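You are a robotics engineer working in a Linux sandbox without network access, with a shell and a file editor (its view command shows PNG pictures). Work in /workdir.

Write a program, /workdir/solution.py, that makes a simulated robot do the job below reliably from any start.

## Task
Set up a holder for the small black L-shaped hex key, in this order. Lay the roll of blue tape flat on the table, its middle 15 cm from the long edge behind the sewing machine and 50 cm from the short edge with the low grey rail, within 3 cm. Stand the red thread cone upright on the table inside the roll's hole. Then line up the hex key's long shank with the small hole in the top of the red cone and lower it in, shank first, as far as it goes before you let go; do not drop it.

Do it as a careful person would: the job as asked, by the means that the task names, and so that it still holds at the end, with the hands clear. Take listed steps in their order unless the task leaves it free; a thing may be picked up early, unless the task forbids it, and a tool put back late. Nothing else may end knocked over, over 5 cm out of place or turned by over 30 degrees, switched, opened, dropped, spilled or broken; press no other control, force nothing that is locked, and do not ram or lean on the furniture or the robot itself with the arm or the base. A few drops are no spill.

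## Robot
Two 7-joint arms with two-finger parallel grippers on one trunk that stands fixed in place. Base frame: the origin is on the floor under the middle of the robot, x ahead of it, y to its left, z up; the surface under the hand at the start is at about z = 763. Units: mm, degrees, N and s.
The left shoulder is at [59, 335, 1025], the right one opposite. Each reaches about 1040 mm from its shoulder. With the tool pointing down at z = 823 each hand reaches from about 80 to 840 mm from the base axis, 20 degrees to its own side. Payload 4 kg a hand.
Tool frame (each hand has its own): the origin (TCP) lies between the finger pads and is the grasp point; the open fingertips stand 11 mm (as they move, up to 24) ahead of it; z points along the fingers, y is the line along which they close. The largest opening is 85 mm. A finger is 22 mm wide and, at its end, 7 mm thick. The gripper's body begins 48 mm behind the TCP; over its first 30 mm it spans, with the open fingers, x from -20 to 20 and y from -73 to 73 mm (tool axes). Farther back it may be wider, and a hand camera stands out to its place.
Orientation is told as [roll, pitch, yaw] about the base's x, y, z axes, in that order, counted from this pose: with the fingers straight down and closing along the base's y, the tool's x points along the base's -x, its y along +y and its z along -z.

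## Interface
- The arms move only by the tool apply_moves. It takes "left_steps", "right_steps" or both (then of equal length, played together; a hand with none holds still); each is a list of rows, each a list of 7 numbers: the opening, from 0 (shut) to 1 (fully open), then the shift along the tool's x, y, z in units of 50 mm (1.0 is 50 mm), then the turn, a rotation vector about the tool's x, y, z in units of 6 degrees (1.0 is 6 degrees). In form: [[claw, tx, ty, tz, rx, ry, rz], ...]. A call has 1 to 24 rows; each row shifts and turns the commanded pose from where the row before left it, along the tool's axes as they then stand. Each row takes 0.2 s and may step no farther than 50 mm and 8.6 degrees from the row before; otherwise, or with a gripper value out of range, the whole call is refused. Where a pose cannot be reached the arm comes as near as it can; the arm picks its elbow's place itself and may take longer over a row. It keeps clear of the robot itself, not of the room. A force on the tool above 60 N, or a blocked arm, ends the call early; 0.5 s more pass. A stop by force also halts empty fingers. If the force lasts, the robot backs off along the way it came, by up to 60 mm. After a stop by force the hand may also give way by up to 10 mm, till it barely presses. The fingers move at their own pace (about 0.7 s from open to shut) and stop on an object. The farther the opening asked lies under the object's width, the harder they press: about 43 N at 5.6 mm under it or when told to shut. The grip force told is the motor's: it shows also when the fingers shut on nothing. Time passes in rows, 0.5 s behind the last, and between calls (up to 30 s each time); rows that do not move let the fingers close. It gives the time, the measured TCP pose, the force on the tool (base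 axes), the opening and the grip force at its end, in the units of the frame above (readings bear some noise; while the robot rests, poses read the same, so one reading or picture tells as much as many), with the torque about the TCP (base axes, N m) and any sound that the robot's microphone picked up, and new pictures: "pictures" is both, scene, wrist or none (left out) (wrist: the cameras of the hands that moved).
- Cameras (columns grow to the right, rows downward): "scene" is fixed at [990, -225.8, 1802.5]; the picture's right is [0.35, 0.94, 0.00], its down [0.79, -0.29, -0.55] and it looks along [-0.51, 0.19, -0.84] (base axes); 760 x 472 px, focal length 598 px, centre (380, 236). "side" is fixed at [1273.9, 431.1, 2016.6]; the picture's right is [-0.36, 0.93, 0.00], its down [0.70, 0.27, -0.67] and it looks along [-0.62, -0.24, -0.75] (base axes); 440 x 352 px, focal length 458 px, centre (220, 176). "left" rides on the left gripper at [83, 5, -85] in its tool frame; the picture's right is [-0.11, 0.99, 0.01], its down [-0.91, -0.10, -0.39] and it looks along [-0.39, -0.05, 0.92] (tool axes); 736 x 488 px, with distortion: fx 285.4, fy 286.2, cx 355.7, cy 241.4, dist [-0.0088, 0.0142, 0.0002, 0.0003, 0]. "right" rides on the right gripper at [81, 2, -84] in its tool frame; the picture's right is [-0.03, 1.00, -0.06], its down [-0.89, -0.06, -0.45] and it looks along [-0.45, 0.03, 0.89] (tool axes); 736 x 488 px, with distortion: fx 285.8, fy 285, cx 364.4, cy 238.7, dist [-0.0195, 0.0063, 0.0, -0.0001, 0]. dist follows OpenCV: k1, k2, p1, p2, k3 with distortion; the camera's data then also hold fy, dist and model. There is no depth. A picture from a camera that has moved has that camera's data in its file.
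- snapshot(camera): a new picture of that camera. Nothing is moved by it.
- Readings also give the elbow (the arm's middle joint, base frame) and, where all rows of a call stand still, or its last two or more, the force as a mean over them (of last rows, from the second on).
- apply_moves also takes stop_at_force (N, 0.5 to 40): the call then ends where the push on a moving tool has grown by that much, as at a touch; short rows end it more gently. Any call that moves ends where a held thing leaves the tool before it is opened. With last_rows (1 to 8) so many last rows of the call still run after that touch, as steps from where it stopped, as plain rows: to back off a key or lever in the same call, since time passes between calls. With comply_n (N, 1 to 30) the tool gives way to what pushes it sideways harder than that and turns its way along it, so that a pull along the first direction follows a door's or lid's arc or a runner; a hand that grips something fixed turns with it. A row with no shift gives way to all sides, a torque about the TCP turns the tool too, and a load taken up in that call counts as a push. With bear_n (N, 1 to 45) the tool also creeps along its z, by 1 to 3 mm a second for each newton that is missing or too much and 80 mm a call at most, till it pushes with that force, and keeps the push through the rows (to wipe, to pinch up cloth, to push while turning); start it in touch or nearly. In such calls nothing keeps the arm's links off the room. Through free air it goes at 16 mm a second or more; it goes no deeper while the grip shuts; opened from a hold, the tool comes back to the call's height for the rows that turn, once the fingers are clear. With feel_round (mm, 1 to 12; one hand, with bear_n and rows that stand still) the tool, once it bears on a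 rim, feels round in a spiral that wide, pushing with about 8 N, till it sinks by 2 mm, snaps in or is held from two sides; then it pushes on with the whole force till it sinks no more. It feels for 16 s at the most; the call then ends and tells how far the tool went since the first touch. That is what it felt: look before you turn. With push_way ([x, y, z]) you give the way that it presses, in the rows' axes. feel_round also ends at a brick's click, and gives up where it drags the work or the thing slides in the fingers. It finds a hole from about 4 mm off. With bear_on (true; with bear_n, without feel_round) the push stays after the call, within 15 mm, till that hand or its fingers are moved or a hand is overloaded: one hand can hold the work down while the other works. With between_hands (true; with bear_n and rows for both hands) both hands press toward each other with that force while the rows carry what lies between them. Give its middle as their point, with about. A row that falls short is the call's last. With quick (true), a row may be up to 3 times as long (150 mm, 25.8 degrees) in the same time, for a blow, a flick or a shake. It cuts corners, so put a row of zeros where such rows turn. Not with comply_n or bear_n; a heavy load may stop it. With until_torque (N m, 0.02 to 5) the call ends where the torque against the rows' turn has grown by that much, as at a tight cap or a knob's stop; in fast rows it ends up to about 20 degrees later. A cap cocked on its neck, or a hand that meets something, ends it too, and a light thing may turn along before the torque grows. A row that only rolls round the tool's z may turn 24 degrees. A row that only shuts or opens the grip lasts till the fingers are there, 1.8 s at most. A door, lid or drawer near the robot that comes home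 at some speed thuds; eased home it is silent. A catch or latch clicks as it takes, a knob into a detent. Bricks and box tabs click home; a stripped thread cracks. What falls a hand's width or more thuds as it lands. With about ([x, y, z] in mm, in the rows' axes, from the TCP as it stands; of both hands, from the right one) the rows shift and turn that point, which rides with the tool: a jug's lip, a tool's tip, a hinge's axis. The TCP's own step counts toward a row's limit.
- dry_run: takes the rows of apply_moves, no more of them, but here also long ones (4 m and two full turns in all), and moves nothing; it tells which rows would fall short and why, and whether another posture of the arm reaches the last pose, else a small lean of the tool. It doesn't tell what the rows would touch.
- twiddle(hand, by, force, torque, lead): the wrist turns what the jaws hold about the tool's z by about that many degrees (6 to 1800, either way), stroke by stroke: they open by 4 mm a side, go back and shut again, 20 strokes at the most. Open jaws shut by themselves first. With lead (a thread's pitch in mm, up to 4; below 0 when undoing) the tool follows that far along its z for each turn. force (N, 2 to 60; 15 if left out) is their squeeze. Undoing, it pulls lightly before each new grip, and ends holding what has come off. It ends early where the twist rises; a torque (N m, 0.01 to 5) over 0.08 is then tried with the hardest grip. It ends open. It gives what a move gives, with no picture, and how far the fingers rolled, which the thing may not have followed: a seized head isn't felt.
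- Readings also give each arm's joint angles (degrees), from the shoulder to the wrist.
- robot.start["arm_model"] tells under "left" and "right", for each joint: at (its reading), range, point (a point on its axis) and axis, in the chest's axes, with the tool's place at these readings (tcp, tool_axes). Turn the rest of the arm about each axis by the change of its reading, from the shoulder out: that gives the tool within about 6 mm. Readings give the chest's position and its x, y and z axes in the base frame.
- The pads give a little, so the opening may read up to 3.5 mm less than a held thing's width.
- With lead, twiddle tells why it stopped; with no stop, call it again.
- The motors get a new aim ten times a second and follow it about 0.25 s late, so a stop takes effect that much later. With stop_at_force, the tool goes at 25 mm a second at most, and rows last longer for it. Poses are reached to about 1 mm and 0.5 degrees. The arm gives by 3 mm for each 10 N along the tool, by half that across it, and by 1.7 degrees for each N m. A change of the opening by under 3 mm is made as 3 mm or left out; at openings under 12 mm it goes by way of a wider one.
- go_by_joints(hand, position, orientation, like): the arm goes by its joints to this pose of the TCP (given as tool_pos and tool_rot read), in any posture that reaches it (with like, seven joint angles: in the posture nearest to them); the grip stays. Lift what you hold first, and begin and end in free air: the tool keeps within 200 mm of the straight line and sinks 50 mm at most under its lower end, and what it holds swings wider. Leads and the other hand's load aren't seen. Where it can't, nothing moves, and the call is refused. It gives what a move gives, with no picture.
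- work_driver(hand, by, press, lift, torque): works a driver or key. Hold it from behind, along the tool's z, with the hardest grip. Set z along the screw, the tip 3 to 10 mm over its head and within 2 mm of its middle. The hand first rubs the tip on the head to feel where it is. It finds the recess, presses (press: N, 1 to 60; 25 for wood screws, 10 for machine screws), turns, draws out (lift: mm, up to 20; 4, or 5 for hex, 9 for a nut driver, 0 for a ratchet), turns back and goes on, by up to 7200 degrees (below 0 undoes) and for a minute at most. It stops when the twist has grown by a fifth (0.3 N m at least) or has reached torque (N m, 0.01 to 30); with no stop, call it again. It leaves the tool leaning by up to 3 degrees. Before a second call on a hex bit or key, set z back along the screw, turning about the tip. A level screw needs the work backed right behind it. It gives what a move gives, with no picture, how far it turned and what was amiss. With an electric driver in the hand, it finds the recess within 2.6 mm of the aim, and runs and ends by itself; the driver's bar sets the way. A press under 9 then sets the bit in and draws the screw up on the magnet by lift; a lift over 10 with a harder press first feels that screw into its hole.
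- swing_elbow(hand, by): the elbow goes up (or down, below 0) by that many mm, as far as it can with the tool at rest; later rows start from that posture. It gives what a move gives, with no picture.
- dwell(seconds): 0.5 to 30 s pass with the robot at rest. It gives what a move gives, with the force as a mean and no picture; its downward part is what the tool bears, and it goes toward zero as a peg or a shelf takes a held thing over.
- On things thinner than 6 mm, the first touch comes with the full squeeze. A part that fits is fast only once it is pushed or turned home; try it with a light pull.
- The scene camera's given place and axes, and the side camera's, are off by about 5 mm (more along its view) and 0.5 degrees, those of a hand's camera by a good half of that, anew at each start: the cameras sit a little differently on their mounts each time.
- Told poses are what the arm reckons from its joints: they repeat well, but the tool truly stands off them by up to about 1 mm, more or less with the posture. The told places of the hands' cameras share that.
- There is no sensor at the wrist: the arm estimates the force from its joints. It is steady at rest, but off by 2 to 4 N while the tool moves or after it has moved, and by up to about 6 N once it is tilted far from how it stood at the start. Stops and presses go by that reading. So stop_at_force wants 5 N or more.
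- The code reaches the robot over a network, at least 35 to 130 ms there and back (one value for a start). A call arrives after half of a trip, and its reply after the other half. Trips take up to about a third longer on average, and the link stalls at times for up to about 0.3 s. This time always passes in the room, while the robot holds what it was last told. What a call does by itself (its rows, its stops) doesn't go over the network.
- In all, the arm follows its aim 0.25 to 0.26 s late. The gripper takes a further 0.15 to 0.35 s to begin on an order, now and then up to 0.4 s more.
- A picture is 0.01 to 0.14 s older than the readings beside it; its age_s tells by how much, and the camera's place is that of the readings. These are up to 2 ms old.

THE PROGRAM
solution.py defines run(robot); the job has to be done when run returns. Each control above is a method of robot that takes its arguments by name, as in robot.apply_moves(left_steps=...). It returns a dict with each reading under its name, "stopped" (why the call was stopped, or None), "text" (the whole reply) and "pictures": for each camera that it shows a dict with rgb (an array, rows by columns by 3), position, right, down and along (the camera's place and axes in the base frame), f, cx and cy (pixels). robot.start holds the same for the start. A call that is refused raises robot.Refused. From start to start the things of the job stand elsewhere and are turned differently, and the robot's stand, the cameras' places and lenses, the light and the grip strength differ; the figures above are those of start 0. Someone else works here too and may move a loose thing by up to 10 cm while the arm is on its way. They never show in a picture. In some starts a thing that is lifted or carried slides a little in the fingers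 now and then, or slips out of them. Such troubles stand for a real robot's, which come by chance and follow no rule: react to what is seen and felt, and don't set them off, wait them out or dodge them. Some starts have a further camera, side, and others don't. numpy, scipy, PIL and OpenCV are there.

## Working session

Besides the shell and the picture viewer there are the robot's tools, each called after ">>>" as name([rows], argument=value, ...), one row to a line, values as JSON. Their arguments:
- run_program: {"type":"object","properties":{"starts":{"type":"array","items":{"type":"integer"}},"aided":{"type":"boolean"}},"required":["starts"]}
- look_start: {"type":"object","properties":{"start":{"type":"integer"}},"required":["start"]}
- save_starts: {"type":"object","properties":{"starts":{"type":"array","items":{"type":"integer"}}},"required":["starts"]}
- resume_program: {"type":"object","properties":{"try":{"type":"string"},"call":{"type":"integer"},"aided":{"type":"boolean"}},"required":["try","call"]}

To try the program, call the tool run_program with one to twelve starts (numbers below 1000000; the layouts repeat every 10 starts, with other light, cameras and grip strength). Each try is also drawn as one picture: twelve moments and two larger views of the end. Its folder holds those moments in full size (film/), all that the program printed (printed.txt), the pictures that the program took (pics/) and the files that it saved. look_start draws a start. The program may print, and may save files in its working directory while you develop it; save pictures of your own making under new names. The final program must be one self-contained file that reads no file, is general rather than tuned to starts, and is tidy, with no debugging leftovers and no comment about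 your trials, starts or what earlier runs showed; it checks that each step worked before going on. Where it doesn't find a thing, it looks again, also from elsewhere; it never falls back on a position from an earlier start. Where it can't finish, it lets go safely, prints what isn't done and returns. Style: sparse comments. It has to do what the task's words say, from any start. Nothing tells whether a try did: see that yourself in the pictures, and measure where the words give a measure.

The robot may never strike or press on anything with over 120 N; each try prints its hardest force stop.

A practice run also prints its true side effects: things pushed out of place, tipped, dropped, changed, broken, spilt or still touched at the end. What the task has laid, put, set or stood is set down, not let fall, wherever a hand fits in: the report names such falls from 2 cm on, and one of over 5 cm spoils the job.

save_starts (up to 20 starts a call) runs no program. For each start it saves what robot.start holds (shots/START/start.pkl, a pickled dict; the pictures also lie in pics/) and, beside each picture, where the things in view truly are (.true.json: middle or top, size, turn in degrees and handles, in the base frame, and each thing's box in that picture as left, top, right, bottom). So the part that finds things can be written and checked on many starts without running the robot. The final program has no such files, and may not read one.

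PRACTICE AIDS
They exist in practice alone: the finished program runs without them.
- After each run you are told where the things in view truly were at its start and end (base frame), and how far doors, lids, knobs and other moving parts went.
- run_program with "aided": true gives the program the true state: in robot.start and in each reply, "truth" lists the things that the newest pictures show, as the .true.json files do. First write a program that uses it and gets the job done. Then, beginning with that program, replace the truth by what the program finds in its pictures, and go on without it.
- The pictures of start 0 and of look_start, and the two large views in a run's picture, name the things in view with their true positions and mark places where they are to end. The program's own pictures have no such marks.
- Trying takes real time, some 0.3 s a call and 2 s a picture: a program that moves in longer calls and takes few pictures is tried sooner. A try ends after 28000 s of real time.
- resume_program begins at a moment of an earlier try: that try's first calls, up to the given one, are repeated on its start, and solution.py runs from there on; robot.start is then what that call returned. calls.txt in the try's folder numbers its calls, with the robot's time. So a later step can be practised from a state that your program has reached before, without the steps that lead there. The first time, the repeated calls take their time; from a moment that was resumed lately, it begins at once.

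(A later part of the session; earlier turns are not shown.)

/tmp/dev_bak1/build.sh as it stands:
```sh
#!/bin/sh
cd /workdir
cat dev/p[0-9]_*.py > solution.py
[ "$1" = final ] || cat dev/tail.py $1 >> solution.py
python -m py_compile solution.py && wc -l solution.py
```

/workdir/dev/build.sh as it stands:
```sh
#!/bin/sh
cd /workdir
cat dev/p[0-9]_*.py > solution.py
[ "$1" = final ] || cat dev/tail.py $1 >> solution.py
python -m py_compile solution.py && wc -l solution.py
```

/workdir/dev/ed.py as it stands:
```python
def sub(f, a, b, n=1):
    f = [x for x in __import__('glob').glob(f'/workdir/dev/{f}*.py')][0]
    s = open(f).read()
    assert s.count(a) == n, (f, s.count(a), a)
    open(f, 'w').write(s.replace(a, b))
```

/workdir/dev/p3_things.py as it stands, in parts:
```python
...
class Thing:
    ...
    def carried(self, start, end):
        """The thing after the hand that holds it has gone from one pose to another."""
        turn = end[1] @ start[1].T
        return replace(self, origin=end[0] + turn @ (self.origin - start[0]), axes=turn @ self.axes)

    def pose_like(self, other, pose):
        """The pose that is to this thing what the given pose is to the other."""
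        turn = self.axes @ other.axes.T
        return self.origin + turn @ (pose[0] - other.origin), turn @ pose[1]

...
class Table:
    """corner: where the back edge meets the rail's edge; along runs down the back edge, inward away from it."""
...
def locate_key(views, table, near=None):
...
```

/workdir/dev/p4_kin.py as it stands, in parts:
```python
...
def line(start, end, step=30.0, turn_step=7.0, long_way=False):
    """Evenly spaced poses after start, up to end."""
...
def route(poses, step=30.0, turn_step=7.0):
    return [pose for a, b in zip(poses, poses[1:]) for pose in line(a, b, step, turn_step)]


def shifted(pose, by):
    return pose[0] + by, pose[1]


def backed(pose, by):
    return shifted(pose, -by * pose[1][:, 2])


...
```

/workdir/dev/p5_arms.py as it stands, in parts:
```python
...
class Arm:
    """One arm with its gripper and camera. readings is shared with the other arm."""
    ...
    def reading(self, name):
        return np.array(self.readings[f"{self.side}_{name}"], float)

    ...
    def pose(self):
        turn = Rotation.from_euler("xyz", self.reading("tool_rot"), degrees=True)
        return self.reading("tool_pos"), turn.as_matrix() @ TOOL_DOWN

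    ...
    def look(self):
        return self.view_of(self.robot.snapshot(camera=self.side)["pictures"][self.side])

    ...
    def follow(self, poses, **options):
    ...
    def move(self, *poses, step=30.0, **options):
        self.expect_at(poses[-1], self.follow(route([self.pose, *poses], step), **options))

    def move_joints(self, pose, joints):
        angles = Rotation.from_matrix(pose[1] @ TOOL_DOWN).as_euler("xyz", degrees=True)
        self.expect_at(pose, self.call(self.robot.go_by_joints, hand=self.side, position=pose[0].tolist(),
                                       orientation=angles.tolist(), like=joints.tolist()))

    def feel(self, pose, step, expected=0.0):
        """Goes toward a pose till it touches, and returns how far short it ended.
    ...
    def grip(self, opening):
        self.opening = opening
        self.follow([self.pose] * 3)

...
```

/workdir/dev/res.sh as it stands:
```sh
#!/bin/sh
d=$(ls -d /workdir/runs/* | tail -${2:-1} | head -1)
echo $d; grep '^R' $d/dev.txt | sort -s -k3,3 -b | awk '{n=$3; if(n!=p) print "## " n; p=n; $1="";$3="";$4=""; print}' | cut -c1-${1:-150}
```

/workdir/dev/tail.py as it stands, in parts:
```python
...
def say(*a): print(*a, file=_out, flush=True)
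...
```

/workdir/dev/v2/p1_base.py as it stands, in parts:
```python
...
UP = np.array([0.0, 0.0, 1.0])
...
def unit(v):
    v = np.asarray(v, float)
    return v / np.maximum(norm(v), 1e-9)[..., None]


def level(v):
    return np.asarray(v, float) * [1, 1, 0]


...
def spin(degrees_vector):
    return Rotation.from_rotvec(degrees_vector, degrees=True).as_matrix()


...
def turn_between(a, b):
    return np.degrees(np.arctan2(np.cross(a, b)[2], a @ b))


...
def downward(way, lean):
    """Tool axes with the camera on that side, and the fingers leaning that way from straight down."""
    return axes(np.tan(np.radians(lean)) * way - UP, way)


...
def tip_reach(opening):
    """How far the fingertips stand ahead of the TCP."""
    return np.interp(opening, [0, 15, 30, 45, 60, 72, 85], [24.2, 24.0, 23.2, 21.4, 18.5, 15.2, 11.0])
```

```bash
cd /workdir; cat > dev/brief.sh <<'EOF'
#!/bin/sh
# brief.sh RUN : key phase in short
awk '/== insert_key/{f=1} f' /workdir/runs/$1/dev.txt | awk '/== slide_key|== pick_up/{s=1} /== survey|^ locate/{s=0} s||/SETBACK|^ edge|close_in|seated/' | sed 's/ q \[.*\]  */ /; s/hex key at//; s/ apply / /' | cut -c1-${2:-130}
EOF
chmod +x dev/brief.sh; dev/brief.sh 021_start16 | head -120
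```

```text
 edge 1.4 ERR -1.2 key U 317 footing 212.3 askew -147.2
 edge 1.8 ERR -0.8 key U 317 footing 212.0 askew -147.3
 close_in True  [ 462.2 -202.2  756.3] size [ 91.8 -37. ] tilt 90.0  ERR [1.2 1.8 0.3] true tilt 0 size 95.0
== slide_key
   #69 right t 120.2 [ 441.3 -203.9  778.6] F [-0.4, -0.2, 1.4] w 4.8 0.0 
   #70 right t 125.5 [ 413.  -184.1  781.3] F [0.0, -1.8, 8.4] w 5.1 0.6 
   #71 right t 130.9 [ 289.2 -147.4  778.6] F [5.8, -3.0, 9.1] w 5.1 1.1 
   #72 right t 133.0 [ 251.7 -137.2  778.7] F [1.8, -2.0, 6.7] w 5.5 1.1 
   #73 right t 134.8 [ 251.4 -137.2  778.8] F [-1.5, 0.4, 0.8] w 19.9 0.1 
   #75 right t 136.5 [ 253.5 -136.5  886.3] F [-1.5, 0.1, 0.1] w 19.9 0.0 
 edge 0.1 ERR -2.7 key U 370 footing 41.2 askew 86.0
 edge 0.4 ERR -2.5 key U 370 footing 41.5 askew 85.9
 edge 1.2 ERR -1.7 key U 370 footing 41.0 askew 85.8
 close_in True  [ 298.2 -155.1  756.4] size [92. 34.] tilt 90.0  ERR [1.2 0.9 0.4] true tilt 180 size 95.0
== slide_key
   #87 right t 165.1 [ 286.1 -172.6  778.7] F [-0.5, 0.1, 1.3] w 5.5 0.0 
   #88 right t 168.5 [ 288.5 -207.2  780.8] F [-0.4, 0.8, 2.1] w 6.1 0.1 stopped in row 15 (right hand): the force on the tool pas
!! SETBACK the right hand did not get where it was sent: stopped in row 15 (right hand): the force on the tool passed its limit at
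== recover
 edge 0.4 ERR -2.2 key U 330 footing 44.8 askew 77.2
 edge 0.8 ERR -1.8 key U 330 footing 44.7 askew 77.3
 close_in True  [ 297.2 -188.1  756.7] size [91.8 34. ] tilt 90.0  ERR [1.2 0.9 0.7] true tilt 180 size 95.0
== slide_key
   #103 right t 202.4 [ 287.2 -206.6  778.9] F [-0.7, 0.0, 1.7] w 5.1 0.1 
   #104 right t 207.7 [ 318.3 -216.   781.1] F [-2.0, 1.8, 5.5] w 5.1 0.2 
   #105 right t 209.7 [ 318.2 -216.   781.3] F [-1.2, 0.2, -0.6] w 20.3 0.1 
   #106 right t 211.3 [ 318.6 -216.9  889.1] F [-1.0, 0.9, 0.5] w 20.3 0.2 
 edge -5.5 ERR -8.0 key U 308 footing 80.4 askew 47.2
 edge 0.7 ERR -1.8 key U 307 footing 74.4 askew 47.1
 edge 0.8 ERR -1.7 key U 308 footing 74.2 askew 47.1
 close_in True  [ 307.6 -193.2  756.3] size [92. 34.] tilt 90.0  ERR [0.6 1.8 0.3] true tilt 180 size 95.0
== slide_key
!! SETBACK there is no way to move the hex key
== recover
 edge 0.6 ERR -1.9 key U 307 footing 74.6 askew 47.0
 edge 1.1 ERR -1.4 key U 308 footing 74.3 askew 47.1
 close_in True  [ 307.3 -193.8  756.3] size [92.1 34. ] tilt 90.0  ERR [0.3 1.2 0.3] true tilt 180 size 95.0
== slide_key
   #132 right t 256.1 [ 308.2 -214.6  778.6] F [0.1, 0.9, 1.2] w 4.8 0.1 
   #133 right t 259.6 [ 317.6 -216.2  780.7] F [-4.3, 1.2, 9.1] w 6.5 3.2 
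   #134 right t 262.2 [ 317.5 -216.4  781.2] F [-1.3, 0.6, -0.6] w 19.6 0.1 
   #135 right t 263.8 [ 318.3 -216.4  888.4] F [-1.7, 0.8, 0.4] w 19.6 0.1 
 edge 1.0 ERR -1.4 key U 296 footing 98.0 askew 15.5
 edge -0.5 ERR -2.9 key U 296 footing 100.1 askew 15.5
 edge 1.0 ERR -1.4 key U 296 footing 98.1 askew 15.4
 close_in True  [ 304.6 -200.1  756.4] size [92.2 34.1] tilt 90.0  ERR [-0.4  0.9  0.4] true tilt 180 size 95.0
== slide_key
   #147 right t 277.9 [ 316.8 -217.1  778.6] F [-0.7, 0.5, 2.0] w 5.5 0.0 
   #148 right t 282.5 [ 439.1 -220.1  778.5] F [-2.7, 0.6, 7.3] w 5.5 0.1 
   #149 right t 284.4 [ 439.3 -220.1  778.5] F [-0.5, 1.2, 1.1] w 19.6 0.0 
   #150 right t 286.0 [ 438.8 -220.1  886.3] F [-0.6, 1.6, -0.4] w 19.6 0.1 
 edge 1.7 ERR -0.7 key U 292 footing 228.1 askew 0.1
 edge 1.3 ERR -1.1 key U 292 footing 228.3 askew 0.2
 edge 1.3 ERR -1.1 key U 292 footing 228.5 askew 0.1
 close_in True  [ 422.  -208.9  756.4] size [91.3 33.9] tilt 90.0  ERR [-1.   2.1  0.4] true tilt 180 size 95.0
== slide_key
   #162 right t 302.6 [ 437.5 -223.1  778.7] F [-0.8, 0.6, 6.0] w 5.1 0.0 
   #163 right t 306.8 [ 320.7 -217.5  778.4] F [3.3, -1.3, 10.3] w 5.5 0.1 
   #164 right t 309.0 [ 320.8 -217.4  778.6] F [0.7, 0.4, 0.0] w 20.3 0.0 
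   #165 right t 310.6 [ 317.2 -218.5  885.1] F [-1.5, 1.1, -0.5] w 20.3 0.1 
 edge -5.1 ERR -7.5 key U 294 footing 118.1 askew -0.2
 edge 1.3 ERR -1.1 key U 294 footing 111.9 askew -0.2
 edge 1.3 ERR -1.1 key U 294 footing 111.8 askew -0.3
 close_in True  [ 305.1 -203.6  756.5] size [91.4 34. ] tilt 90.0  ERR [-0.9  2.4  0.5] true tilt 180 size 95.0
== slide_key
   #177 right t 323.4 [ 321.  -217.4  778.8] F [-0.2, 1.2, 2.1] w 4.8 0.3 
   #178 right t 327.5 [ 438.6 -221.1  778.5] F [-2.2, 0.7, 6.8] w 4.4 0.1 
   #179 right t 329.5 [ 438.8 -221.1  779. ] F [-0.5, 0.8, 2.8] w 19.2 0.0 
   #180 right t 331.1 [ 438.2 -220.9  886.4] F [-0.8, 1.1, 1.0] w 19.6 0.1 
 edge 1.4 ERR -1.0 key U 294 footing 210.3 askew 179.4
 edge 1.0 ERR -1.3 key U 294 footing 210.4 askew 179.3
 edge 1.0 ERR -1.3 key U 293 footing 210.3 askew 179.4
 close_in True  [ 435.7 -209.   756.3] size [ 92.4 -37.2] tilt 90.0  ERR [-1.3  1.   0.3] true tilt 0 size 95.0
== slide_key
   #192 right t 353.6 [ 419.9 -222.   778.6] F [-1.4, 0.3, 1.5] w 5.1 0.0 
   #193 right t 358.9 [ 419.6 -222.3  781.3] F [-1.4, -1.0, 7.5] w 4.8 0.0 
   #194 right t 364.3 [ 252.1 -137.9  778.5] F [0.0, -2.0, 10.5] w 5.1 0.1 
   #195 right t 366.3 [ 252.2 -137.8  778.6] F [0.2, 0.5, 1.3] w 20.3 0.1 
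   #197 right t 367.9 [ 253.5 -137.1  886.2] F [-0.6, 0.1, -0.4] w 20.3 0.0 
 edge 0.7 ERR -1.8 key U 314 footing 215.1 askew 162.6
 edge 1.5 ERR -0.9 key U 297 footing 220.7 askew 162.6
 close_in False  [ 433.2 -202.7  755.4] size [ 92.4 -34.1] tilt 90.0  ERR [-0.8  1.3 -0.6] true tilt 0 size 95.0
 edge 1.4 ERR -1.0 key U 297 footing 220.5 askew 162.8
 edge 1.4 ERR -1.0 key U 297 footing 220.5 askew 162.7
 close_in True  [ 432.4 -201.8  756.2] size [ 91.3 -37.5] tilt 90.0  ERR [-1.6  2.2  0.2] true tilt 0 size 95.0
== slide_key
   #213 right t 392.4 [ 421.  -218.8  778.5] F [-1.1, 0.4, 4.7] w 4.8 0.1 
   #214 right t 397.8 [ 421.3 -218.   781.4] F [-0.8, 2.0, 7.6] w 3.6 0.0 
   #215 right t 403.2 [ 252.5 -137.5  778.6] F [0.9, 0.6, 7.6] w 4.8 0.7 
   #216 right t 405.1 [ 252.8 -137.2  778.7] F [-0.8, 1.0, 0.7] w 19.6 0.1 
   #218 right t 406.8 [ 253.  -137.7  886. ] F [-1.9, -0.2, -1.0] w 19.6 0.1 
 edge 0.9 ERR -1.6 key U 316 footing 213.5 askew 150.8
!! SETBACK the key does not come to lie at the table's edge
 edge 0.9 ERR -1.5 key U 300 footing 222.4 askew -29.1
 edge 0.9 ERR -1.5 key U 300 footing 222.4 askew -29.0
 close_in True  [ 394.5 -214.6  756.5] size [91.3 33.6] tilt 90.0  ERR [-1.5  1.4  0.5] true tilt 180 size 95.0
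== slide_key
   #234 right t 440.6 [ 416.1 -218.4  778.8] F [-1.4, 0.8, 1.5] w 6.1 0.0 
   #235 right t 446.0 [ 323.8 -266.3  778.6] F [-1.0, 1.0, 11.3] w 8.7 4.2 
   #236 right t 448.5 [ 317.6 -250.7  781.6] F [-0.6, 1.5, 1.1] w 6.1 0.0 stopped in row 10 (right hand): the held thing left the 
!! SETBACK the right hand did not get where it was sent: stopped in row 10 (right hand): the held thing left the tool; the command
== recover
 edge 0.3 ERR -1.9 key U 274 footing 146.4 askew -78.6
 edge 0.5 ERR -1.7 key U 275 footing 146.3 askew -78.8
 close_in True  [ 306.  -278.   756.5] size [93.8 34.2] tilt 90.0  ERR [-0.   0.   0.5] true tilt 180 size 95.0
== slide_key
   #251 right t 486.3 [ 320.8 -265.1  778.9] F [-0.8, 0.2, 1.2] w 4.8 0.1 
   #252 right t 491.7 [ 318.4 -214.9  781.3] F [-1.9, -0.5, 9.4] w 4.8 0.4 
   #253 right t 493.0 [ 318.7 -214.7  781.2] F [-0.5, 0.4, 8.8] w 4.4 0.7 
   #254 right t 495.0 [ 318.6 -214.8  781.5] F [-0.6, 0.8, 0.5] w 19.9 0.2 
   #255 right t 496.6 [ 317.2 -215.6  889.4] F [-0.6, -0.1, -1.3] w 19.9 0.0 
 edge -1.0 ERR -3.6 key U 326 footing 143.8 askew -83.3
 edge 0.2 ERR -2.4 key U 327 footing 142.2 askew -83.3
 edge 0.2 ERR -2.4 key U 327 footing 142.1 askew -83.3
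 close_in True  [ 301.7 -229.6  756.4] size [91.3 34.1] tilt 90.0  ERR [-3.3 -0.6  0.4] true tilt 180 size 95.0
== slide_key
!! SETBACK there is no way to move the hex key
== recover
 edge 0.3 ERR -2.3 key U 326 footing 142.1 askew -83.4
 edge 0.8 ERR -1.8 key U 327 footing 141.9 askew -83.3
```

```bash
cd /workdir; for d in 008_start4 009_start4 010_start1 011_start4 012_start4 013_start1 014_start1 015_start1 016_start1; do echo "== $d"; grep '^R' runs/$d/dev.txt | awk '{k=$3; n[k]++; if($2=="OK") o[k]++} END{for(k in n) print o[k]+0 "/" n[k], k}' | sort -k2 | cut -c1-110; done
```

```text
== 008_start4
== 009_start4
0/4 g(4.5),g(0)
3/3 g(4.5),press(3),g(0)
0/3 g(4.8),g(1.5)
1/3 g(6),ramp([6,6,6,0,0,0,0],bear_n=10)
2/3 ramp([20,20,20,0,0,0,0],bear_n=10)
3/3 ramp([20,20,20,0,0,0,0],bear_n=20)
== 010_start1
1/2 g(4.5),g(0)
1/1 g(4.5),press(3),g(0)
1/2 g(4.8),g(1.5)
0/1 g(6),ramp([6,6,6,0,0,0,0],bear_n=10)
0/2 ramp([20,20,20,0,0,0,0],bear_n=10)
1/2 ramp([20,20,20,0,0,0,0],bear_n=20)
== 011_start4
0/3 at(18),g(0)
0/3 at(37),g(0)
3/3 at(46,shank=True),g(0)
0/3 at(lean=-12),g(0)
1/3 at(lean=-4),g(0)
0/3 at(lean=4),g(0)
0/3 at(roll=3),g(0)
0/3 at(yaw=10),g(0)
== 012_start4
0/1 
0/3 at(),g(2.4)
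0/3 at(),g(3.0)
2/2 at(),g(4.5),press(3),g(0)
2/2 at(),g(4.5),press(7),g(0)
0/2 at(),press(7),g(0)
1/2 at(),press(7),ramp([17,14,11,8,5,2,2,2])
3/3 at(22,shank=True),g(0)
3/3 at(35,shank=True),g(0)
3/3 at(60,shank=True),g(0)
2/3 at(88,shank=True),g(0)
== 013_start1
4/6 at(),g(4.5),press(3),g(0)
3/6 at(),g(4.5),press(7),g(0)
1/6 at(35,shank=True),g(4.5),press(3),g(0)
0/6 at(45,shank=True),g(0)
2/6 at(55,shank=True),g(4.5),press(7),g(0)
== 014_start1
0/3 at(),creep(4.8,0.3)
2/3 at(),creep(4.8,0.3,3.5)
0/3 at(45,shank=True),creep(4.8,0.3)
2/3 at(45,shank=True),creep(4.8,0.3,3.5)
1/3 at(45,shank=True),creep(5.7,0.3,8)
== 015_start1
0/1 
0/1 across(0),g(0)
0/1 across(0),gw(2)
0/1 across(6),gw(2)
0/1 across(6),gw(3.5)
== 016_start1
3/5 at(),g(4.5),press(13),g(0)
3/5 at(),g(4.5),press(3),g(0)
3/5 at(),g(8),press(5),creep(4.8,0.3,3.5)
0/5 at(),press(-0.8),g(4.5),g(0)
0/5 at(14.5,lean=30),g(4.5),press(3),g(0)
2/5 at(16),g(4.5),press(3),g(0)
0/5 at(30,lean=-45),g(4.5),press(3),g(0)
```

```bash
cd /workdir; for r in 021_start11 021_start25 021_start4; do echo "=== $r"; dev/brief.sh $r 110 | grep -v "^ close_in" | head -32; done
```

```text
=== 021_start11
 edge 0.7 ERR -3.2 key U 271 footing -0.3 askew 100.6
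 edge 0.9 ERR -2.9 key U 270 footing 2.0 askew 100.9
== slide_key
   #75 right t 119.6 [ 421.  -130.5  775.7] F [0.3, 0.9, 1.1] w 5.2 0.1 
   #76 right t 124.9 [ 453.3 -149.6  775.7] F [-2.1, 1.0, 9.7] w 5.2 0.4 
   #77 right t 130.3 [ 447.6 -115.9  775.7] F [0.5, -4.0, 8.2] w 5.2 0.0 
   #78 right t 132.4 [ 444.7 -112.2  775.7] F [-2.7, -0.4, 7.0] w 5.2 0.0 
   #79 right t 135.1 [ 444.9 -112.5  775.8] F [-1.2, -1.2, -0.7] w 19.9 0.0 
 edge 0.4 ERR -3.6 key U 270 footing 3.0 askew 100.6
   #81 right t 136.7 [ 444.9 -112.6  775.8] F [-0.7, -1.0, -1.2] w 4.4 0.1 
   #82 right t 138.1 [429.5 -94.2 775.4] F [1.6, -1.4, 7.9] w 3.6 0.0 
   #83 right t 140.1 [429.1 -93.9 775.5] F [-0.5, -0.2, -0.7] w 19.5 0.2 
   #84 right t 141.8 [427.2 -94.  881.7] F [-1.6, -1.1, -0.3] w 19.5 0.1 
 edge -0.7 ERR -4.5 key U 261 footing 16.9 askew -179.8
 edge -0.8 ERR -4.6 key U 261 footing 16.3 askew -179.4
 edge -0.4 ERR -4.2 key U 261 footing 16.5 askew -179.5
== slide_key
   #96 right t 155.8 [428.2 -94.7 775.5] F [-0.8, -0.4, 0.2] w 5.2 0.0 
   #97 right t 161.2 [ 512.1 -172.2  775.6] F [0.2, -3.2, 9.6] w 3.1 3.1 
   #98 right t 166.5 [ 410.3 -160.3  775.6] F [3.0, -2.8, 8.6] w 3.1 3.2 
   #99 right t 169.1 [ 397.1 -159.7  775.7] F [0.8, -3.0, 8.6] w 3.1 3.0 
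   #100 right t 171.1 [ 397.  -159.6  775.7] F [-0.5, -1.2, -0.3] w 19.9 0.1 
 edge -0.3 ERR -3.9 key U 261 footing 16.5 askew -179.3
   #102 right t 172.8 [ 397.1 -159.6  775.8] F [-0.5, -0.8, 0.0] w 6.1 0.0 
   #103 right t 174.2 [ 381.6 -142.5  775.8] F [2.6, -2.7, 6.9] w 6.1 0.5 
   #104 right t 176.3 [ 381.4 -142.5  775.8] F [-0.4, -0.7, -0.9] w 19.9 0.0 
   #105 right t 177.9 [ 379.6 -141.1  882.9] F [0.7, -0.5, 0.5] w 19.9 0.0 
 edge -0.4 ERR -4.2 key U 261 footing 18.0 askew -0.0
 edge 0.1 ERR -3.7 key U 263 footing 18.2 askew 0.0
 edge 0.2 ERR -3.6 key U 262 footing 18.0 askew -0.1
== pick_up
   #116 right t 191.7 [384.1 -95.9 766.5] F [-0.7, -1.0, -0.7] w 3.1 74.6 
=== 021_start25
 edge 1.6 ERR -1.3 key U 186 footing 18.5 askew -86.2
 edge 2.4 ERR -0.5 key U 186 footing 18.5 askew -86.2
== slide_key
   #70 right t 111.8 [ 340.9 -300.1  785.1] F [-0.5, 0.3, 0.9] w 5.8 0.0 
   #71 right t 117.2 [ 372.2 -245.5  785.2] F [-1.1, -0.1, 13.1] w 6.1 1.0 
   #72 right t 122.6 [ 330.7 -196.7  785.1] F [-1.5, -0.2, 8.0] w 5.8 0.2 
   #73 right t 124.6 [ 330.8 -196.7  785.2] F [-1.1, -0.3, -0.7] w 19.5 0.1 
 edge 1.8 ERR -1.4 key U 185 footing 19.8 askew -86.2
   #75 right t 126.3 [ 330.8 -196.7  785.1] F [-1.1, 0.2, -1.1] w 5.1 0.1 
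   #76 right t 127.7 [ 305.7 -196.4  784.8] F [3.0, -0.9, 8.3] w 5.1 0.2 
   #77 right t 130.1 [ 305.4 -196.5  785. ] F [-0.4, -0.7, 0.4] w 19.8 0.0 
   #78 right t 131.6 [ 302.7 -196.4  891.5] F [-0.3, 0.8, -0.1] w 19.8 0.0 
 edge 0.7 ERR -2.7 key U 321 footing 18.4 askew 0.3
 edge 0.8 ERR -2.7 key U 322 footing 18.3 askew 0.3
 edge 1.6 ERR -1.8 key U 322 footing 18.2 askew 0.3
== pick_up
   #89 right t 146.2 [ 275.5 -161.   776.4] F [-0.8, -0.8, 1.0] w 3.2 25.8 
   #90 right t 147.4 [ 275.9 -160.6  794.9] F [-0.9, 0.4, 1.5] w 3.2 26.1 
 hold  [ 291.2 -207.2  781.4] size [ 92.  -34.8] tilt 90.2  ERR [ 1.2 -1.2  0.4] true tilt 0 size 95.0 shares 
   #92 right t 150.9 [ 403.9 -151.9  793.7] F [-1.6, 0.3, 0.9] w 3.2 25.2 
   #93 go_by left t 154.7 [ 416.2  150.3 1031.5] F [0.1, 1.8, -0.1] w 85.1 0.0 dq 4 
 cone_in red cone at [439.1  14.4 820.5] size [118.1] tilt 0.1  ERR [ 0.1 -0.6  0.5] true tilt 0 size 68.0
   #95 right t 160.2 [405.1 -12.7 996.9] F [-1.2, -0.9, 1.6] w 3.2 25.7 
   #96 right t 161.0 [406.5   0.4 996.7] F [-0.9, -0.9, 1.6] w 3.2 25.3 
== lower_key
 hold  [421.9  14.6 949.9] size [ 92.  -34.8] tilt 0.4  ERR [ 0.9 -0.4 -1.1] true tilt 90 size 95.0 shares ['1
 cone_in red cone at [439.1  15.8 820.8] size [118.8] tilt 0.1  ERR [0.1 0.8 0.8] true tilt 0 size 68.0
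   #99 right t 162.8 [407.7   0.7 984.8] F [-0.1, -0.6, 1.4] w 3.2 25.3 
 feel short 0.0
 hold  [422.9  14.8 938.3] size [ 92.  -34.8] tilt 0.2  ERR [ 0.9 -0.2 -0.7] true tilt 90 size 95.0 shares ['0
   #102 right t 166.2 [406.3   3.1 947.6] F [-0.7, -1.3, 0.6] w 3.2 25.9 
 feel short 0.0
=== 021_start4
 edge 0.0 ERR -1.0 key U 357 footing 250.0 askew -39.4
 edge 0.0 ERR -1.0 key U 357 footing 250.0 askew -39.3
== slide_key
   #70 right t 125.8 [ 474.6 -255.7  782.5] F [-0.7, -0.4, -0.5] w 5.9 0.1 
   #71 right t 131.8 [ 362.  -339.7  782.4] F [-1.1, -2.7, 8.3] w 3.5 0.1 
   #72 right t 137.2 [ 279.5 -186.6  782.3] F [1.2, -7.1, 10.0] w 5.6 1.6 
   #73 right t 142.6 [ 249.5 -128.6  782.3] F [2.8, -1.6, 8.0] w 4.9 0.0 
   #74 right t 143.6 [ 249.5 -129.   782.3] F [-2.3, 1.9, 7.8] w 4.9 0.0 
   #75 right t 145.5 [ 249.4 -129.2  782.2] F [0.1, -0.3, -1.0] w 19.9 0.1 
 edge -1.6 ERR -3.3 key U 358 footing 251.7 askew -39.1
   #77 right t 147.4 [ 249.4 -129.2  782.3] F [0.2, -1.3, -0.8] w 6.3 0.0 
   #78 right t 149.5 [ 221.6 -126.9  782.4] F [1.4, -1.2, 11.8] w 3.1 21.2 
   #79 right t 151.5 [ 221.5 -126.9  782.5] F [-0.8, 0.1, -1.5] w 19.9 0.2 
   #80 right t 153.1 [ 220.8 -127.5  888.2] F [-1.4, 0.6, -2.1] w 19.9 0.1 
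 edge -0.9 ERR -2.7 key U 488 footing 15.3 askew 0.4
 edge -1.1 ERR -2.8 key U 484 footing 15.2 askew 0.2
 edge -3.3 ERR -5.0 key U 484 footing 17.4 askew 0.2
== pick_up
   #91 right t 169.0 [192.6 -90.3 772.3] F [-0.2, 0.2, -2.0] w 3.1 27.2 
   #92 right t 170.2 [192.2 -90.2 790.8] F [1.8, -0.5, -0.8] w 3.1 27.9 
 hold  [ 207.7 -137.3  783.2] size [ 93.4 -34.5] tilt 84.0  ERR [ 1.7 -0.3  5.2] true tilt 0 size 95.0 shares 
!! SETBACK there is no way to move the hex key
== recover
!! SETBACK there is no way to move the hex key
 edge -1.4 ERR -3.1 key U 481 footing 15.8 askew -0.1
 edge -1.3 ERR -3.0 key U 484 footing 15.8 askew -0.2
== pick_up
   #113 right t 205.3 [193.5 -91.3 772.4] F [-0.3, 0.5, 0.1] w 3.1 28.2 
   #114 right t 206.5 [193.6 -90.6 790.7] F [0.6, -0.2, -0.2] w 3.1 27.5 
 hold  [ 208.3 -137.9  782.2] size [ 93.9 -34.5] tilt 84.2  ERR [ 1.3 -0.9  4.2] true tilt 0 size 95.0 shares 
   #116 right t 211.2 [ 344.5 -251.7  783.2] F [-7.2, 5.2, 13.7] w 3.1 27.9 
   #117 go_by left t 213.9 [ 387.4   61.2 1032.7] F [1.3, 1.6, -0.1] w 85.0 0.0 dq 0 
```

```bash
cd /workdir; cat > dev/x_cage.py <<'EOF'
def _run(robot):
    rd = dict(robot.start)
    arm = Arm.__new__(Arm); arm.robot, arm.side, arm.readings, arm.opening, arm.load = robot, 'right', rd, 20.0, None
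    arm.mount, arm.mount_share = np.zeros(3), 0.6
    z = arm.pose[0][2] - 23.7
    table = Table(np.array([100., -700, z]), np.array([1., 0, 0]))
    arm.move(shifted(arm.pose, 100 * UP)); arm.grip(85.0); arm.look(); arm.grip(20.0)
    S = {}; x0 = arm.pose[1][:, 0]
    def see():
        arm.opening = 30.0
        arm.move((level(arm.pose[0]) + UP * (z + 110), arm.pose[1]))
        S['key'] = locate_key([arm.look()], table, arm.pose[0]); return S['key']
    def down(p, way, opening):
        arm.opening = opening
        grasp = backed((p - 1.5 * UP, downward(way * np.sign(way @ unit([1, 0.3, 0])), 0)), tip_reach(opening))
        arm.move((grasp[0] + 60 * UP, downward(unit([1, 0.3, 0]), 0)), shifted(grasp, 40 * UP), shifted(grasp, 12 * UP)); arm.move(shifted(grasp, 11 * UP)); arm.feel(shifted(grasp, -8 * UP), 1.5, 14)
        S['h'] = arm.pose[0][2] - grasp[0][2]
    def cage(o, tau, b, s=34, dz=0):
        k = S['key']; down(k.origin + s * k.shank, k.shank, 20.0); p0 = arm.pose; arm.grip(o)
        turn = 45 * (-1) ** S['n']; kw = dict(bear_n=b) if b else {}; txt = 'w%.1f ' % arm.reading('grip_width')
        for t in (0.5, 1):
            st = arm.follow([arm.pose] + line(arm.pose, (p0[0] + dz * UP, spin(UP * turn * t) @ p0[1]), 10, tau), **kw)
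            txt += '[dz%.1f w%.1f g%.0f F%.0f%s] ' % (arm.pose[0][2] - p0[0][2], arm.reading('grip_width'), arm.reading('grasp_force'), arm.reading('ft_force')[2], ' STOP' if st else '')
        want = k.carried(p0, arm.pose); arm.grip(20.0)
        return want, txt + 'turn %d' % turn
    see(); S['n'] = 0
    for rep in range(REPS):
      for name in NAMES:
        S['n'] += 1
        try: want, txt = eval(name)
        except Setback as e: say('R - ', name, '| setback', e); arm.grip(20.0); see(); continue
        got = see()
        if not got: say('R LOST'); return
        say('R', '-', name, '| h%.1f' % S['h'], txt, 'err', ((got.foot - want.foot) @ np.array([want.shank, want.arm]).T), '%.0f' % turn_between(want.shank, got.shank), 'FLIP' if got.size[1] * want.size[1] < 0 else '')
REPS = 3
NAMES = ['cage(5.5,7,9)', 'cage(5.5,2,9)', 'cage(9,7,9)', 'cage(5.5,7,0)', 'cage(5.5,7,20)', 'cage(14,7,9)', 'cage(9,3,0,dz=0.5)']
EOF
dev/build.sh dev/x_cage.py; sed -n 66,71p runs/021_start16/calls.txt | cut -c1-120
```

```text
1759 solution.py
66 115.0 s apply_moves
67 118.3 s apply_moves
68 118.4 s snapshot
69 120.2 s apply_moves
70 125.5 s apply_moves
71 130.9 s apply_moves
```

>>> resume_program(try="021_start16", call=67)

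```text
start 16: the program crashed; ended at 198 s after 50 calls; force stops 0; side effects: none; picture: runs/022_start16/film.png
truly, at the start (base frame, mm): masking tape middle [338.0, 21.0, 766.0], turned -111.0 degrees; table's back leaf top [360.0, 65.0, 755.0], turned 88.0 degrees; red thread cone middle [452.0, 156.0, 814.0], turned -100.0 degrees; hex key middle [461.0, -204.0, 756.0], turned -125.0 degrees; blue thread cone middle [394.0, 324.0, 814.0], turned 128.0 degrees; brown patch middle [636.0, -217.0, 856.0], its own corners [[699.0, -279.0, 856.0], [685.0, -144.0, 856.0], [573.0, -155.0, 856.0], [587.0, -290.0, 856.0]], 100% lying open; brown patch middle [638.0, -218.0, 854.0], its own corners [[699.0, -278.0, 854.0], [693.0, -149.0, 854.0], [581.0, -151.0, 854.0], [582.0, -286.0, 854.0]], 100% lying open; brown patch middle [639.0, -218.0, 855.0], its own corners [[693.0, -288.0, 855.0], [702.0, -158.0, 855.0], [585.0, -148.0, 855.0], [581.0, -283.0, 855.0]], 100% lying open; tied bundle of patches middle [634.0, -218.0, 836.0], turned 89.0 degrees; tied bundle of patches middle [637.0, -215.0, 804.0], turned 91.0 degrees; tied bundle of patches middle [636.0, -214.0, 772.0], turned 91.0 degrees; gold bobbin middle [838.0, 207.0, 1019.0], turned 88.0 degrees; winder latch middle [837.0, 231.0, 1016.0], turned to 0.0 degrees (shut 0.0, open 22.0); brown thread cone middle [584.0, 489.0, 841.0], turned 88.0 degrees; foot pressure knob middle [819.0, 9.0, 1026.0], turned to 0.0 degrees (shut -180.0, open 180.0); foot lifter lever middle [761.0, 21.0, 870.0], turned to 80.0 degrees (shut 0.0, open 80.0)
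truly, at the end (base frame, mm): masking tape middle [363.0, -47.0, 766.0], turned -112.0 degrees; table's back leaf top [360.0, 65.0, 755.0], turned 88.0 degrees; red thread cone middle [362.0, -48.0, 814.0], turned -100.0 degrees; hex key middle [449.0, -217.0, 756.0], turned 171.0 degrees; tied bundle of patches middle [634.0, -218.0, 836.0], turned 89.0 degrees; brown patch middle [636.0, -217.0, 856.0], its own corners [[699.0, -279.0, 856.0], [685.0, -144.0, 856.0], [573.0, -155.0, 856.0], [587.0, -290.0, 856.0]], 100% lying open; brown patch middle [638.0, -218.0, 854.0], its own corners [[699.0, -278.0, 854.0], [693.0, -149.0, 854.0], [581.0, -151.0, 854.0], [582.0, -286.0, 854.0]], 100% lying open; brown patch middle [639.0, -218.0, 855.0], its own corners [[693.0, -288.0, 855.0], [702.0, -158.0, 855.0], [585.0, -148.0, 855.0], [581.0, -283.0, 855.0]], 100% lying open; tied bundle of patches middle [637.0, -215.0, 804.0], turned 91.0 degrees; tied bundle of patches middle [636.0, -214.0, 772.0], turned 91.0 degrees; brown patch middle [612.0, -408.0, 772.0], its own corners [[633.0, -494.0, 772.0], [693.0, -372.0, 772.0], [591.0, -322.0, 772.0], [532.0, -444.0, 772.0]], 100% lying open; brown patch middle [614.0, -409.0, 770.0], its own corners [[639.0, -494.0, 770.0], [692.0, -370.0, 770.0], [582.0, -329.0, 770.0], [535.0, -450.0, 770.0]], 100% lying open; tied bundle of patches middle [616.0, -409.0, 762.0], turned 61.0 degrees; blue thread cone middle [394.0, 324.0, 814.0], turned 128.0 degrees; foot lifter lever middle [761.0, 21.0, 870.0], turned to 80.0 degrees (shut 0.0, open 80.0); grey tie strip middle [831.0, -278.0, 756.0], its own corners [[892.0, -271.0, 755.0], [769.0, -371.0, 755.0], [763.0, -358.0, 755.0], [880.0, -279.0, 755.0]], 100% lying open
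truly, parts that move: winder latch turns from 0 (shut) to 22 (open) degrees: 0 at the start, 0 to 0 on the way, 0 at the end; foot pressure knob turns from -180 (shut) to 180 (open) degrees: 0 at the start, 0 to 0 on the way, 0 at the end; foot lifter lever turns from 0 (shut) to 80 (open) degrees: 80 at the start, 80 to 80 on the way, 80 at the end; presser foot slides from 0 (shut) to 12 (open) mm: 12 at the start, 12 to 12 on the way, 12 at the end; bobbin slide plate slides from 0 (shut) to 50 (open) mm: 0 at the start, 0 to 0 on the way, 0 at the end
Traceback (most recent call last):
  File "solution.py", line 1721, in run
    try: _run(spy)
         ~~~~^^^^^
  File "solution.py", line 1755, in _run
    got = see()
  File "solution.py", line 1734, in see
    arm.move((level(arm.pose[0]) + UP * (z + 110), arm.pose[1]))
    ~~~~~~~~^^^^^^^^^^^^^^^^^^^^^^^^^^^^^^^^^^^^^^^^^^^^^^^^^^^^
  File "solution.py", line 942, in move
    self.expect_at(poses[-1], self.follow(route([self.pose, *poses], step), **options))
    ~~~~~~~~~~~~~~^^^^^^^^^^^^^^^^^^^^^^^^^^^^^^^^^^^^^^^^^^^^^^^^^^^^^^^^^^^^^^^^^^^^^
  File "solution.py", line 939, in expect_at
    raise Setback(f"the {self.side} hand did not get where it was sent: {stopped or 'out of reach'}")
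<run_path>.Setback: the right hand did not get where it was sent: out of reach
```

```bash
cd /workdir; dev/res.sh
```

```text
/workdir/runs/022_start16
## cage(5.5,2,9)
 -   h-0.1 w5.1 [dz0.1 w8.0 g4 F8] [dz2.5 w7.6 g5 F10] turn 45 err [-1.3 -0.9] -22
## cage(5.5,7,0)
 -   h-0.3 w5.5 [dz1.9 w6.1 g0 F3] [dz2.9 w7.2 g3 F10] turn 45 err [-0.4 -1. ] -32
## cage(5.5,7,9)
 -   h-0.3 w4.4 [dz0.1 w5.1 g1 F10] [dz0.1 w4.4 g1 F10] turn -45 err [-0.2 -0.7] 3
## cage(9,7,9)
 -   h-0.2 w8.7 [dz0.2 w10.1 g2 F6] [dz1.1 w12.3 g6 F11] turn -45 err [-1. 0.7] 22
```

```bash
cd /workdir; cat > dev/x_cage.py <<'EOF'
def _run(robot):
    rd = dict(robot.start)
    arm = Arm.__new__(Arm); arm.robot, arm.side, arm.readings, arm.opening, arm.load = robot, 'right', rd, 20.0, None
    arm.mount, arm.mount_share = np.zeros(3), 0.6
    z = arm.pose[0][2] - 23.7
    table = Table(np.array([100., -700, z]), np.array([1., 0, 0]))
    home = level(arm.pose[0]) + HOME; x0 = unit(home - [59, -335, 0])
    arm.move(shifted(arm.pose, 200 * UP)); arm.move_joints((home + UP * (z + 230), downward(x0, 0)), np.array([20., 20, 0, 100, 0, 60, 0])); arm.grip(85.0); arm.look(); arm.grip(20.0)
    S = {}
    def see():
        arm.move(shifted(arm.pose, 15 * UP)); arm.opening = 45.0
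        arm.move((level(arm.pose[0]) + UP * (z + 140), downward(x0, 0)))
        S['key'] = locate_key([arm.look()], table, arm.pose[0]); return S['key']
    def down(p, way, opening, bias=0):
        arm.opening = opening
        grasp = backed((p - 1.5 * UP, downward(way * np.sign(way @ spin(-UP * bias) @ x0), 0)), tip_reach(opening))
        arm.move(shifted(grasp, 40 * UP), shifted(grasp, 12 * UP)); arm.move(shifted(grasp, 11 * UP)); arm.feel(shifted(grasp, -8 * UP), 1.5, 14)
        S['h'] = arm.pose[0][2] - grasp[0][2]
    def go(poses, b, step=14, tau=7):
        p0 = arm.pose; kw = dict(bear_n=b) if b else {}; txt = ''
        for part in (poses[:len(poses) // 2], poses[len(poses) // 2:]):
            st = arm.follow([arm.pose] + route([arm.pose, *part], step, tau), **kw)
            txt += '[dz%.1f w%.1f g%.0f F%.0f%s] ' % (arm.pose[0][2] - p0[0][2], arm.reading('grip_width'), arm.reading('grasp_force'), arm.reading('ft_force')[2], ' STOP' if st else '')
        return txt
    def twirl(g, s=45, b=9):
        k = S['key']; turn = 70 * (-1) ** (S['n'] // len(NAMES) + S['n'] % len(NAMES))
        play = np.sign(turn) * np.degrees(np.arctan2(g / 2, 11) - np.arcsin(1.5 / np.hypot(g / 2, 11)))
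        down(k.origin + s * k.shank, spin(UP * play * 0.6) @ k.shank, g, turn * 0.7); p0 = arm.pose
        txt = go([(p0[0], spin(UP * (0.4 * play + turn * t)) @ p0[1]) for t in (0.5, 1)], b)
        return k.carried(p0, (p0[0], spin(UP * turn) @ p0[1])), txt + 'turn %d' % (turn * np.sign(k.size[1]))
    def push(b=9, back=False):
        k = S['key']; d = k.arm * np.sign(k.arm @ (home - k.foot))
        down(k.origin + 34 * k.shank - 16 * back * d, k.shank, 0.0 if back else 20.0); p0 = arm.pose
        txt = go([shifted(p0, d * t) for t in (30, 60)], b)
        return replace(k, origin=k.origin + 51.5 * d), txt + ('lead' if d @ k.arm > 0 else 'trail')
    def arc(s=70, b=9, c=0):
        k = S['key']; d = k.arm * np.sign(k.arm @ (home - k.foot)); turn = 70 * np.sign(np.cross(k.shank, d)[2] * (s - c))
        down(k.origin + s * k.shank + 6 * d, k.shank, 30.0, turn / 2); p0 = shifted(arm.pose, 7.5 * d); piv = (k.origin + c * k.shank, np.eye(3))
        keys = [k.carried(piv, (piv[0], spin(UP * t))) for t in np.linspace(0, turn, 12)]
        txt = go([kk.pose_like(k, p0) for kk in keys], b)
        return keys[-1], txt + ('lead' if d @ k.arm > 0 else 'trail')
    see(); S['n'] = -1
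    for rep in range(REPS):
      for name in NAMES:
        S['n'] += 1
        try: want, txt = eval(name)
        except Setback as e: say('R - ', name, '| setback', e); arm.grip(20.0); see(); continue
        got = see()
        if not got: say('R LOST'); return
        say('R', '-', name, '| h%.1f' % S['h'], txt, 'err', ((got.foot - want.foot) @ np.array([want.shank, want.arm]).T), '%.0f' % turn_between(want.shank, got.shank), 'FLIP' if got.size[1] * want.size[1] < 0 else '')
EOF
cat dev/x_cage.py > /tmp/x.py; cat >> /tmp/x.py <<'EOF'
REPS, HOME = 4, [-20, -60, 0]
NAMES = ['twirl(30)', 'twirl(55)', 'push()', 'arc(70)', 'push(back=True)', 'arc(14,c=93)', 'push(0)']
EOF
dev/build.sh /tmp/x.py
```

```text
1775 solution.py
```

>>> resume_program(try="021_start16", call=67)

```text
start 16: the simulator could not run this start; take another
```

```bash
cd /workdir; dev/res.sh
```

```text
/workdir/runs/023_start16
## arc(14,c=93)
 -   h-0.4 [dz0.2 w31.2 g3 F10] [dz0.5 w31.2 g4 F9] lead err [-13. 8.1] -22
 -   h-0.3 [dz-0.2 w30.8 g2 F9] [dz-0.3 w30.4 g1 F7] trail err [-1. -1.2] -3
## arc(70)
 -   h-0.4 [dz0.1 w31.2 g2 F10] [dz0.7 w31.9 g4 F9] trail err [ 7.5 -9.2] -14
 -   h-0.4 [dz1.8 w31.9 g4 F12] [dz0.0 w30.8 g1 F9] lead err [ -4.1 -20.3] 60
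## push()
 -   h-0.3 [dz0.6 w22.4 g5 F10] [dz1.0 w20.7 g2 F7] lead err [-0.4 3.6] 0
 -   h-0.2 [dz0.0 w20.3 g1 F8] [dz-0.3 w20.7 g2 F10] trail err [0.2 0.6] -0
## push(0)
 -   h-0.2 [dz1.3 w19.9 g1 F3] [dz1.1 w20.3 g2 F5] trail err [-1.6 -0. ] -0
## push(back=True)
 -   h-0.8 [dz-0.1 w0.0 g17 F7] [dz-0.1 w0.0 g17 F9] trail err [-0.1 1.5] 1
 -   h-0.9 [dz0.8 w0.0 g16 F10] [dz0.4 w0.0 g16 F8] lead err [-0.7 0.9] -3
## twirl(30)
 -   h-0.4 [dz-0.2 w31.5 g2 F8] [dz-0.2 w30.8 g1 F8] turn -70 err [-1.6 1.5] 11
 -   h-0.1 [dz2.1 w31.2 g3 F13] [dz2.7 w29.6 g0 F2 STOP] turn 70 err [5.6 9.9] 47
## twirl(55)
 -   h-0.4 [dz0.1 w56.0 g2 F9] [dz0.1 w55.7 g2 F10] turn 70 err [2.8 1.2] -1
 -   h0.0 [dz-0.3 w55.7 g2 F10] [dz-0.5 w55.7 g2 F8] turn -70 err [-2. 1.3] 1
```

```bash
cd /workdir; tail -5 runs/023_start16/dev.txt | cut -c1-200; grep STOP -B6 runs/023_start16/dev.txt | grep stopped | cut -c1-260; ls runs/023_start16; cat > /tmp/e.py <<'EOF'
exec(open('/workdir/dev/ed.py').read())
sub('x_cage', "    def push(b=9, back=False):", "    def push(b=9, v=14, back=False):")
sub('x_cage', "txt = go([shifted(p0, d * t) for t in (30, 60)], b)", "txt = go([shifted(p0, d * t) for t in (30, 60)], b, v)")
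sub('x_cage', "    def arc(", '''    def fence(b=9, v=14, g=35):
        k = S['key']; d = k.arm * np.sign(k.arm @ (home - k.foot))
        down(k.origin + 36 * k.shank - 21 * d, k.arm, g); p0 = arm.pose
        txt = go([shifted(p0, d * t) for t in (30, 60)], b, v)
        return replace(k, origin=k.origin + 51.5 * d), txt + ('lead' if d @ k.arm > 0 else 'trail')
    def arc(''')
EOF
python /tmp/e.py; cat dev/x_cage.py > /tmp/x.py; cat >> /tmp/x.py <<'EOF'
REPS, HOME = 5, [-20, -60, 0]
NAMES = ['twirl(55)', 'push(9,5)', 'fence(9,14)', 'twirl(62,48)', 'fence(9,5)', 'push(16,5)']
EOF
dev/build.sh /tmp/x.py
```

```text
   #113 apply right t 297.7 [ 421.4 -269.1  789.8] F [-0.9, 0.3, 0.5] w 19.6 0.1 q [ 19.  32.  13. 122. -15.  27. -41.]  
   #114 apply right t 298.5 [ 420.8 -268.4  789.7] F [-0.5, 0.3, 0.6] w 19.6 0.0 q [ 19.  32.  13. 122. -15.  27. -41.]  
   #115 apply right t 300.9 [ 420.8 -268.   778.5] F [-1.6, 0.3, 3.0] w 19.6 0.4 q [ 18.  34.  12. 122. -16.  25. -41.]  stopped in row 9 (right hand): the force on the tool changed by as much as was 
 feel short 7.8
   #116 apply right t 302.3 [ 442.5 -249.1  779.9] F [-1.8, -3.3, 5.8] w 20.7 1.6 q [ 22.  36.  14. 117. -16.  30. -44.]  
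   #67 apply right t 229.4 [ 422.9 -237.6  778.1] F [-1.1, 0.8, 2.9] w 29.6 0.4 q [ -9.  40. -34. 119.  42.  32.  87.]  stopped in row 11 (right hand): the force on the tool changed by as much as was asked; the commanded pose now lies on the row's line, as far
   #69 apply right t 233.1 [ 423.1 -239.6  780.8] F [0.0, -0.3, 2.5] w 29.6 0.1 q [  2.  36. -18. 119.  23.  29.  43.]  stopped in row 4 (right hand): the held thing left the tool; the commanded pose is now the measured one
dev.txt
pics
printed.txt
solution.py
1780 solution.py
```

>>> resume_program(try="021_start16", call=67)

```text
start 16: the program crashed; ended at 256 s after 86 calls; force stops 0; side effects: the hand isn't clear of hex key; picture: runs/024_start16/film.png
truly, at the start (base frame, mm): masking tape middle [338.0, 21.0, 766.0], turned -111.0 degrees; table's back leaf top [360.0, 65.0, 755.0], turned 88.0 degrees; red thread cone middle [452.0, 156.0, 814.0], turned -100.0 degrees; hex key middle [461.0, -204.0, 756.0], turned -125.0 degrees; blue thread cone middle [394.0, 324.0, 814.0], turned 128.0 degrees; brown patch middle [636.0, -217.0, 856.0], its own corners [[699.0, -279.0, 856.0], [685.0, -144.0, 856.0], [573.0, -155.0, 856.0], [587.0, -290.0, 856.0]], 100% lying open; brown patch middle [638.0, -218.0, 854.0], its own corners [[699.0, -278.0, 854.0], [693.0, -149.0, 854.0], [581.0, -151.0, 854.0], [582.0, -286.0, 854.0]], 100% lying open; brown patch middle [639.0, -218.0, 855.0], its own corners [[693.0, -288.0, 855.0], [702.0, -158.0, 855.0], [585.0, -148.0, 855.0], [581.0, -283.0, 855.0]], 100% lying open; tied bundle of patches middle [634.0, -218.0, 836.0], turned 89.0 degrees; tied bundle of patches middle [637.0, -215.0, 804.0], turned 91.0 degrees; tied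 bundle of patches middle [636.0, -214.0, 772.0], turned 91.0 degrees; gold bobbin middle [838.0, 207.0, 1019.0], turned 88.0 degrees; winder latch middle [837.0, 231.0, 1016.0], turned to 0.0 degrees (shut 0.0, open 22.0); brown thread cone middle [584.0, 489.0, 841.0], turned 88.0 degrees; foot pressure knob middle [819.0, 9.0, 1026.0], turned to 0.0 degrees (shut -180.0, open 180.0); foot lifter lever middle [761.0, 21.0, 870.0], turned to 80.0 degrees (shut 0.0, open 80.0)
truly, at the end (base frame, mm): masking tape middle [363.0, -47.0, 766.0], turned -112.0 degrees; table's back leaf top [360.0, 65.0, 755.0], turned 88.0 degrees; red thread cone middle [362.0, -48.0, 814.0], turned -100.0 degrees; hex key middle [464.0, -328.0, 756.0], turned -125.0 degrees; brown patch middle [612.0, -408.0, 772.0], its own corners [[633.0, -494.0, 772.0], [693.0, -372.0, 772.0], [591.0, -322.0, 772.0], [532.0, -444.0, 772.0]], 100% lying open; brown patch middle [614.0, -409.0, 770.0], its own corners [[639.0, -494.0, 770.0], [692.0, -370.0, 770.0], [582.0, -329.0, 770.0], [535.0, -450.0, 770.0]], 100% lying open; tied bundle of patches middle [616.0, -409.0, 762.0], turned 61.0 degrees; tied bundle of patches middle [636.0, -214.0, 772.0], turned 91.0 degrees; tied bundle of patches middle [637.0, -215.0, 804.0], turned 91.0 degrees; tied bundle of patches middle [634.0, -218.0, 836.0], turned 89.0 degrees; brown patch middle [636.0, -217.0, 856.0], its own corners [[699.0, -279.0, 856.0], [685.0, -144.0, 856.0], [573.0, -155.0, 856.0], [587.0, -290.0, 856.0]], 100% lying open; brown patch middle [638.0, -218.0, 854.0], its own corners [[699.0, -278.0, 854.0], [693.0, -149.0, 854.0], [581.0, -151.0, 854.0], [582.0, -286.0, 854.0]], 100% lying open; brown patch middle [639.0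, -218.0, 855.0], its own corners [[693.0, -288.0, 855.0], [702.0, -158.0, 855.0], [585.0, -148.0, 855.0], [581.0, -283.0, 855.0]], 100% lying open; blue thread cone middle [394.0, 324.0, 814.0], turned 128.0 degrees; tied bundle of patches middle [783.0, -458.0, 772.0], turned 79.0 degrees; tied bundle of patches middle [783.0, -460.0, 806.0], turned 77.0 degrees
truly, parts that move: winder latch turns from 0 (shut) to 22 (open) degrees: 0 at the start, 0 to 0 on the way, 0 at the end; foot pressure knob turns from -180 (shut) to 180 (open) degrees: 0 at the start, 0 to 0 on the way, 0 at the end; foot lifter lever turns from 0 (shut) to 80 (open) degrees: 80 at the start, 80 to 80 on the way, 80 at the end; presser foot slides from 0 (shut) to 12 (open) mm: 12 at the start, 12 to 12 on the way, 12 at the end; bobbin slide plate slides from 0 (shut) to 50 (open) mm: 0 at the start, 0 to 0 on the way, 0 at the end
Traceback (most recent call last):
  File "solution.py", line 1721, in run
    try: _run(spy)
         ~~~~^^^^^
  File "solution.py", line 1776, in _run
    got = see()
  File "solution.py", line 1734, in see
    arm.move(shifted(arm.pose, 15 * UP)); arm.opening = 45.0
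    ~~~~~~~~^^^^^^^^^^^^^^^^^^^^^^^^^^^^
  File "solution.py", line 942, in move
    self.expect_at(poses[-1], self.follow(route([self.pose, *poses], step), **options))
    ~~~~~~~~~~~~~~^^^^^^^^^^^^^^^^^^^^^^^^^^^^^^^^^^^^^^^^^^^^^^^^^^^^^^^^^^^^^^^^^^^^^
  File "solution.py", line 939, in expect_at
    raise Setback(f"the {self.side} hand did not get where it was sent: {stopped or 'out of reach'}")
<run_path>.Setback: the right hand did not get where it was sent: stopped in row 1 (right hand): the held thing left the tool; the commanded pose is now the measured one
```

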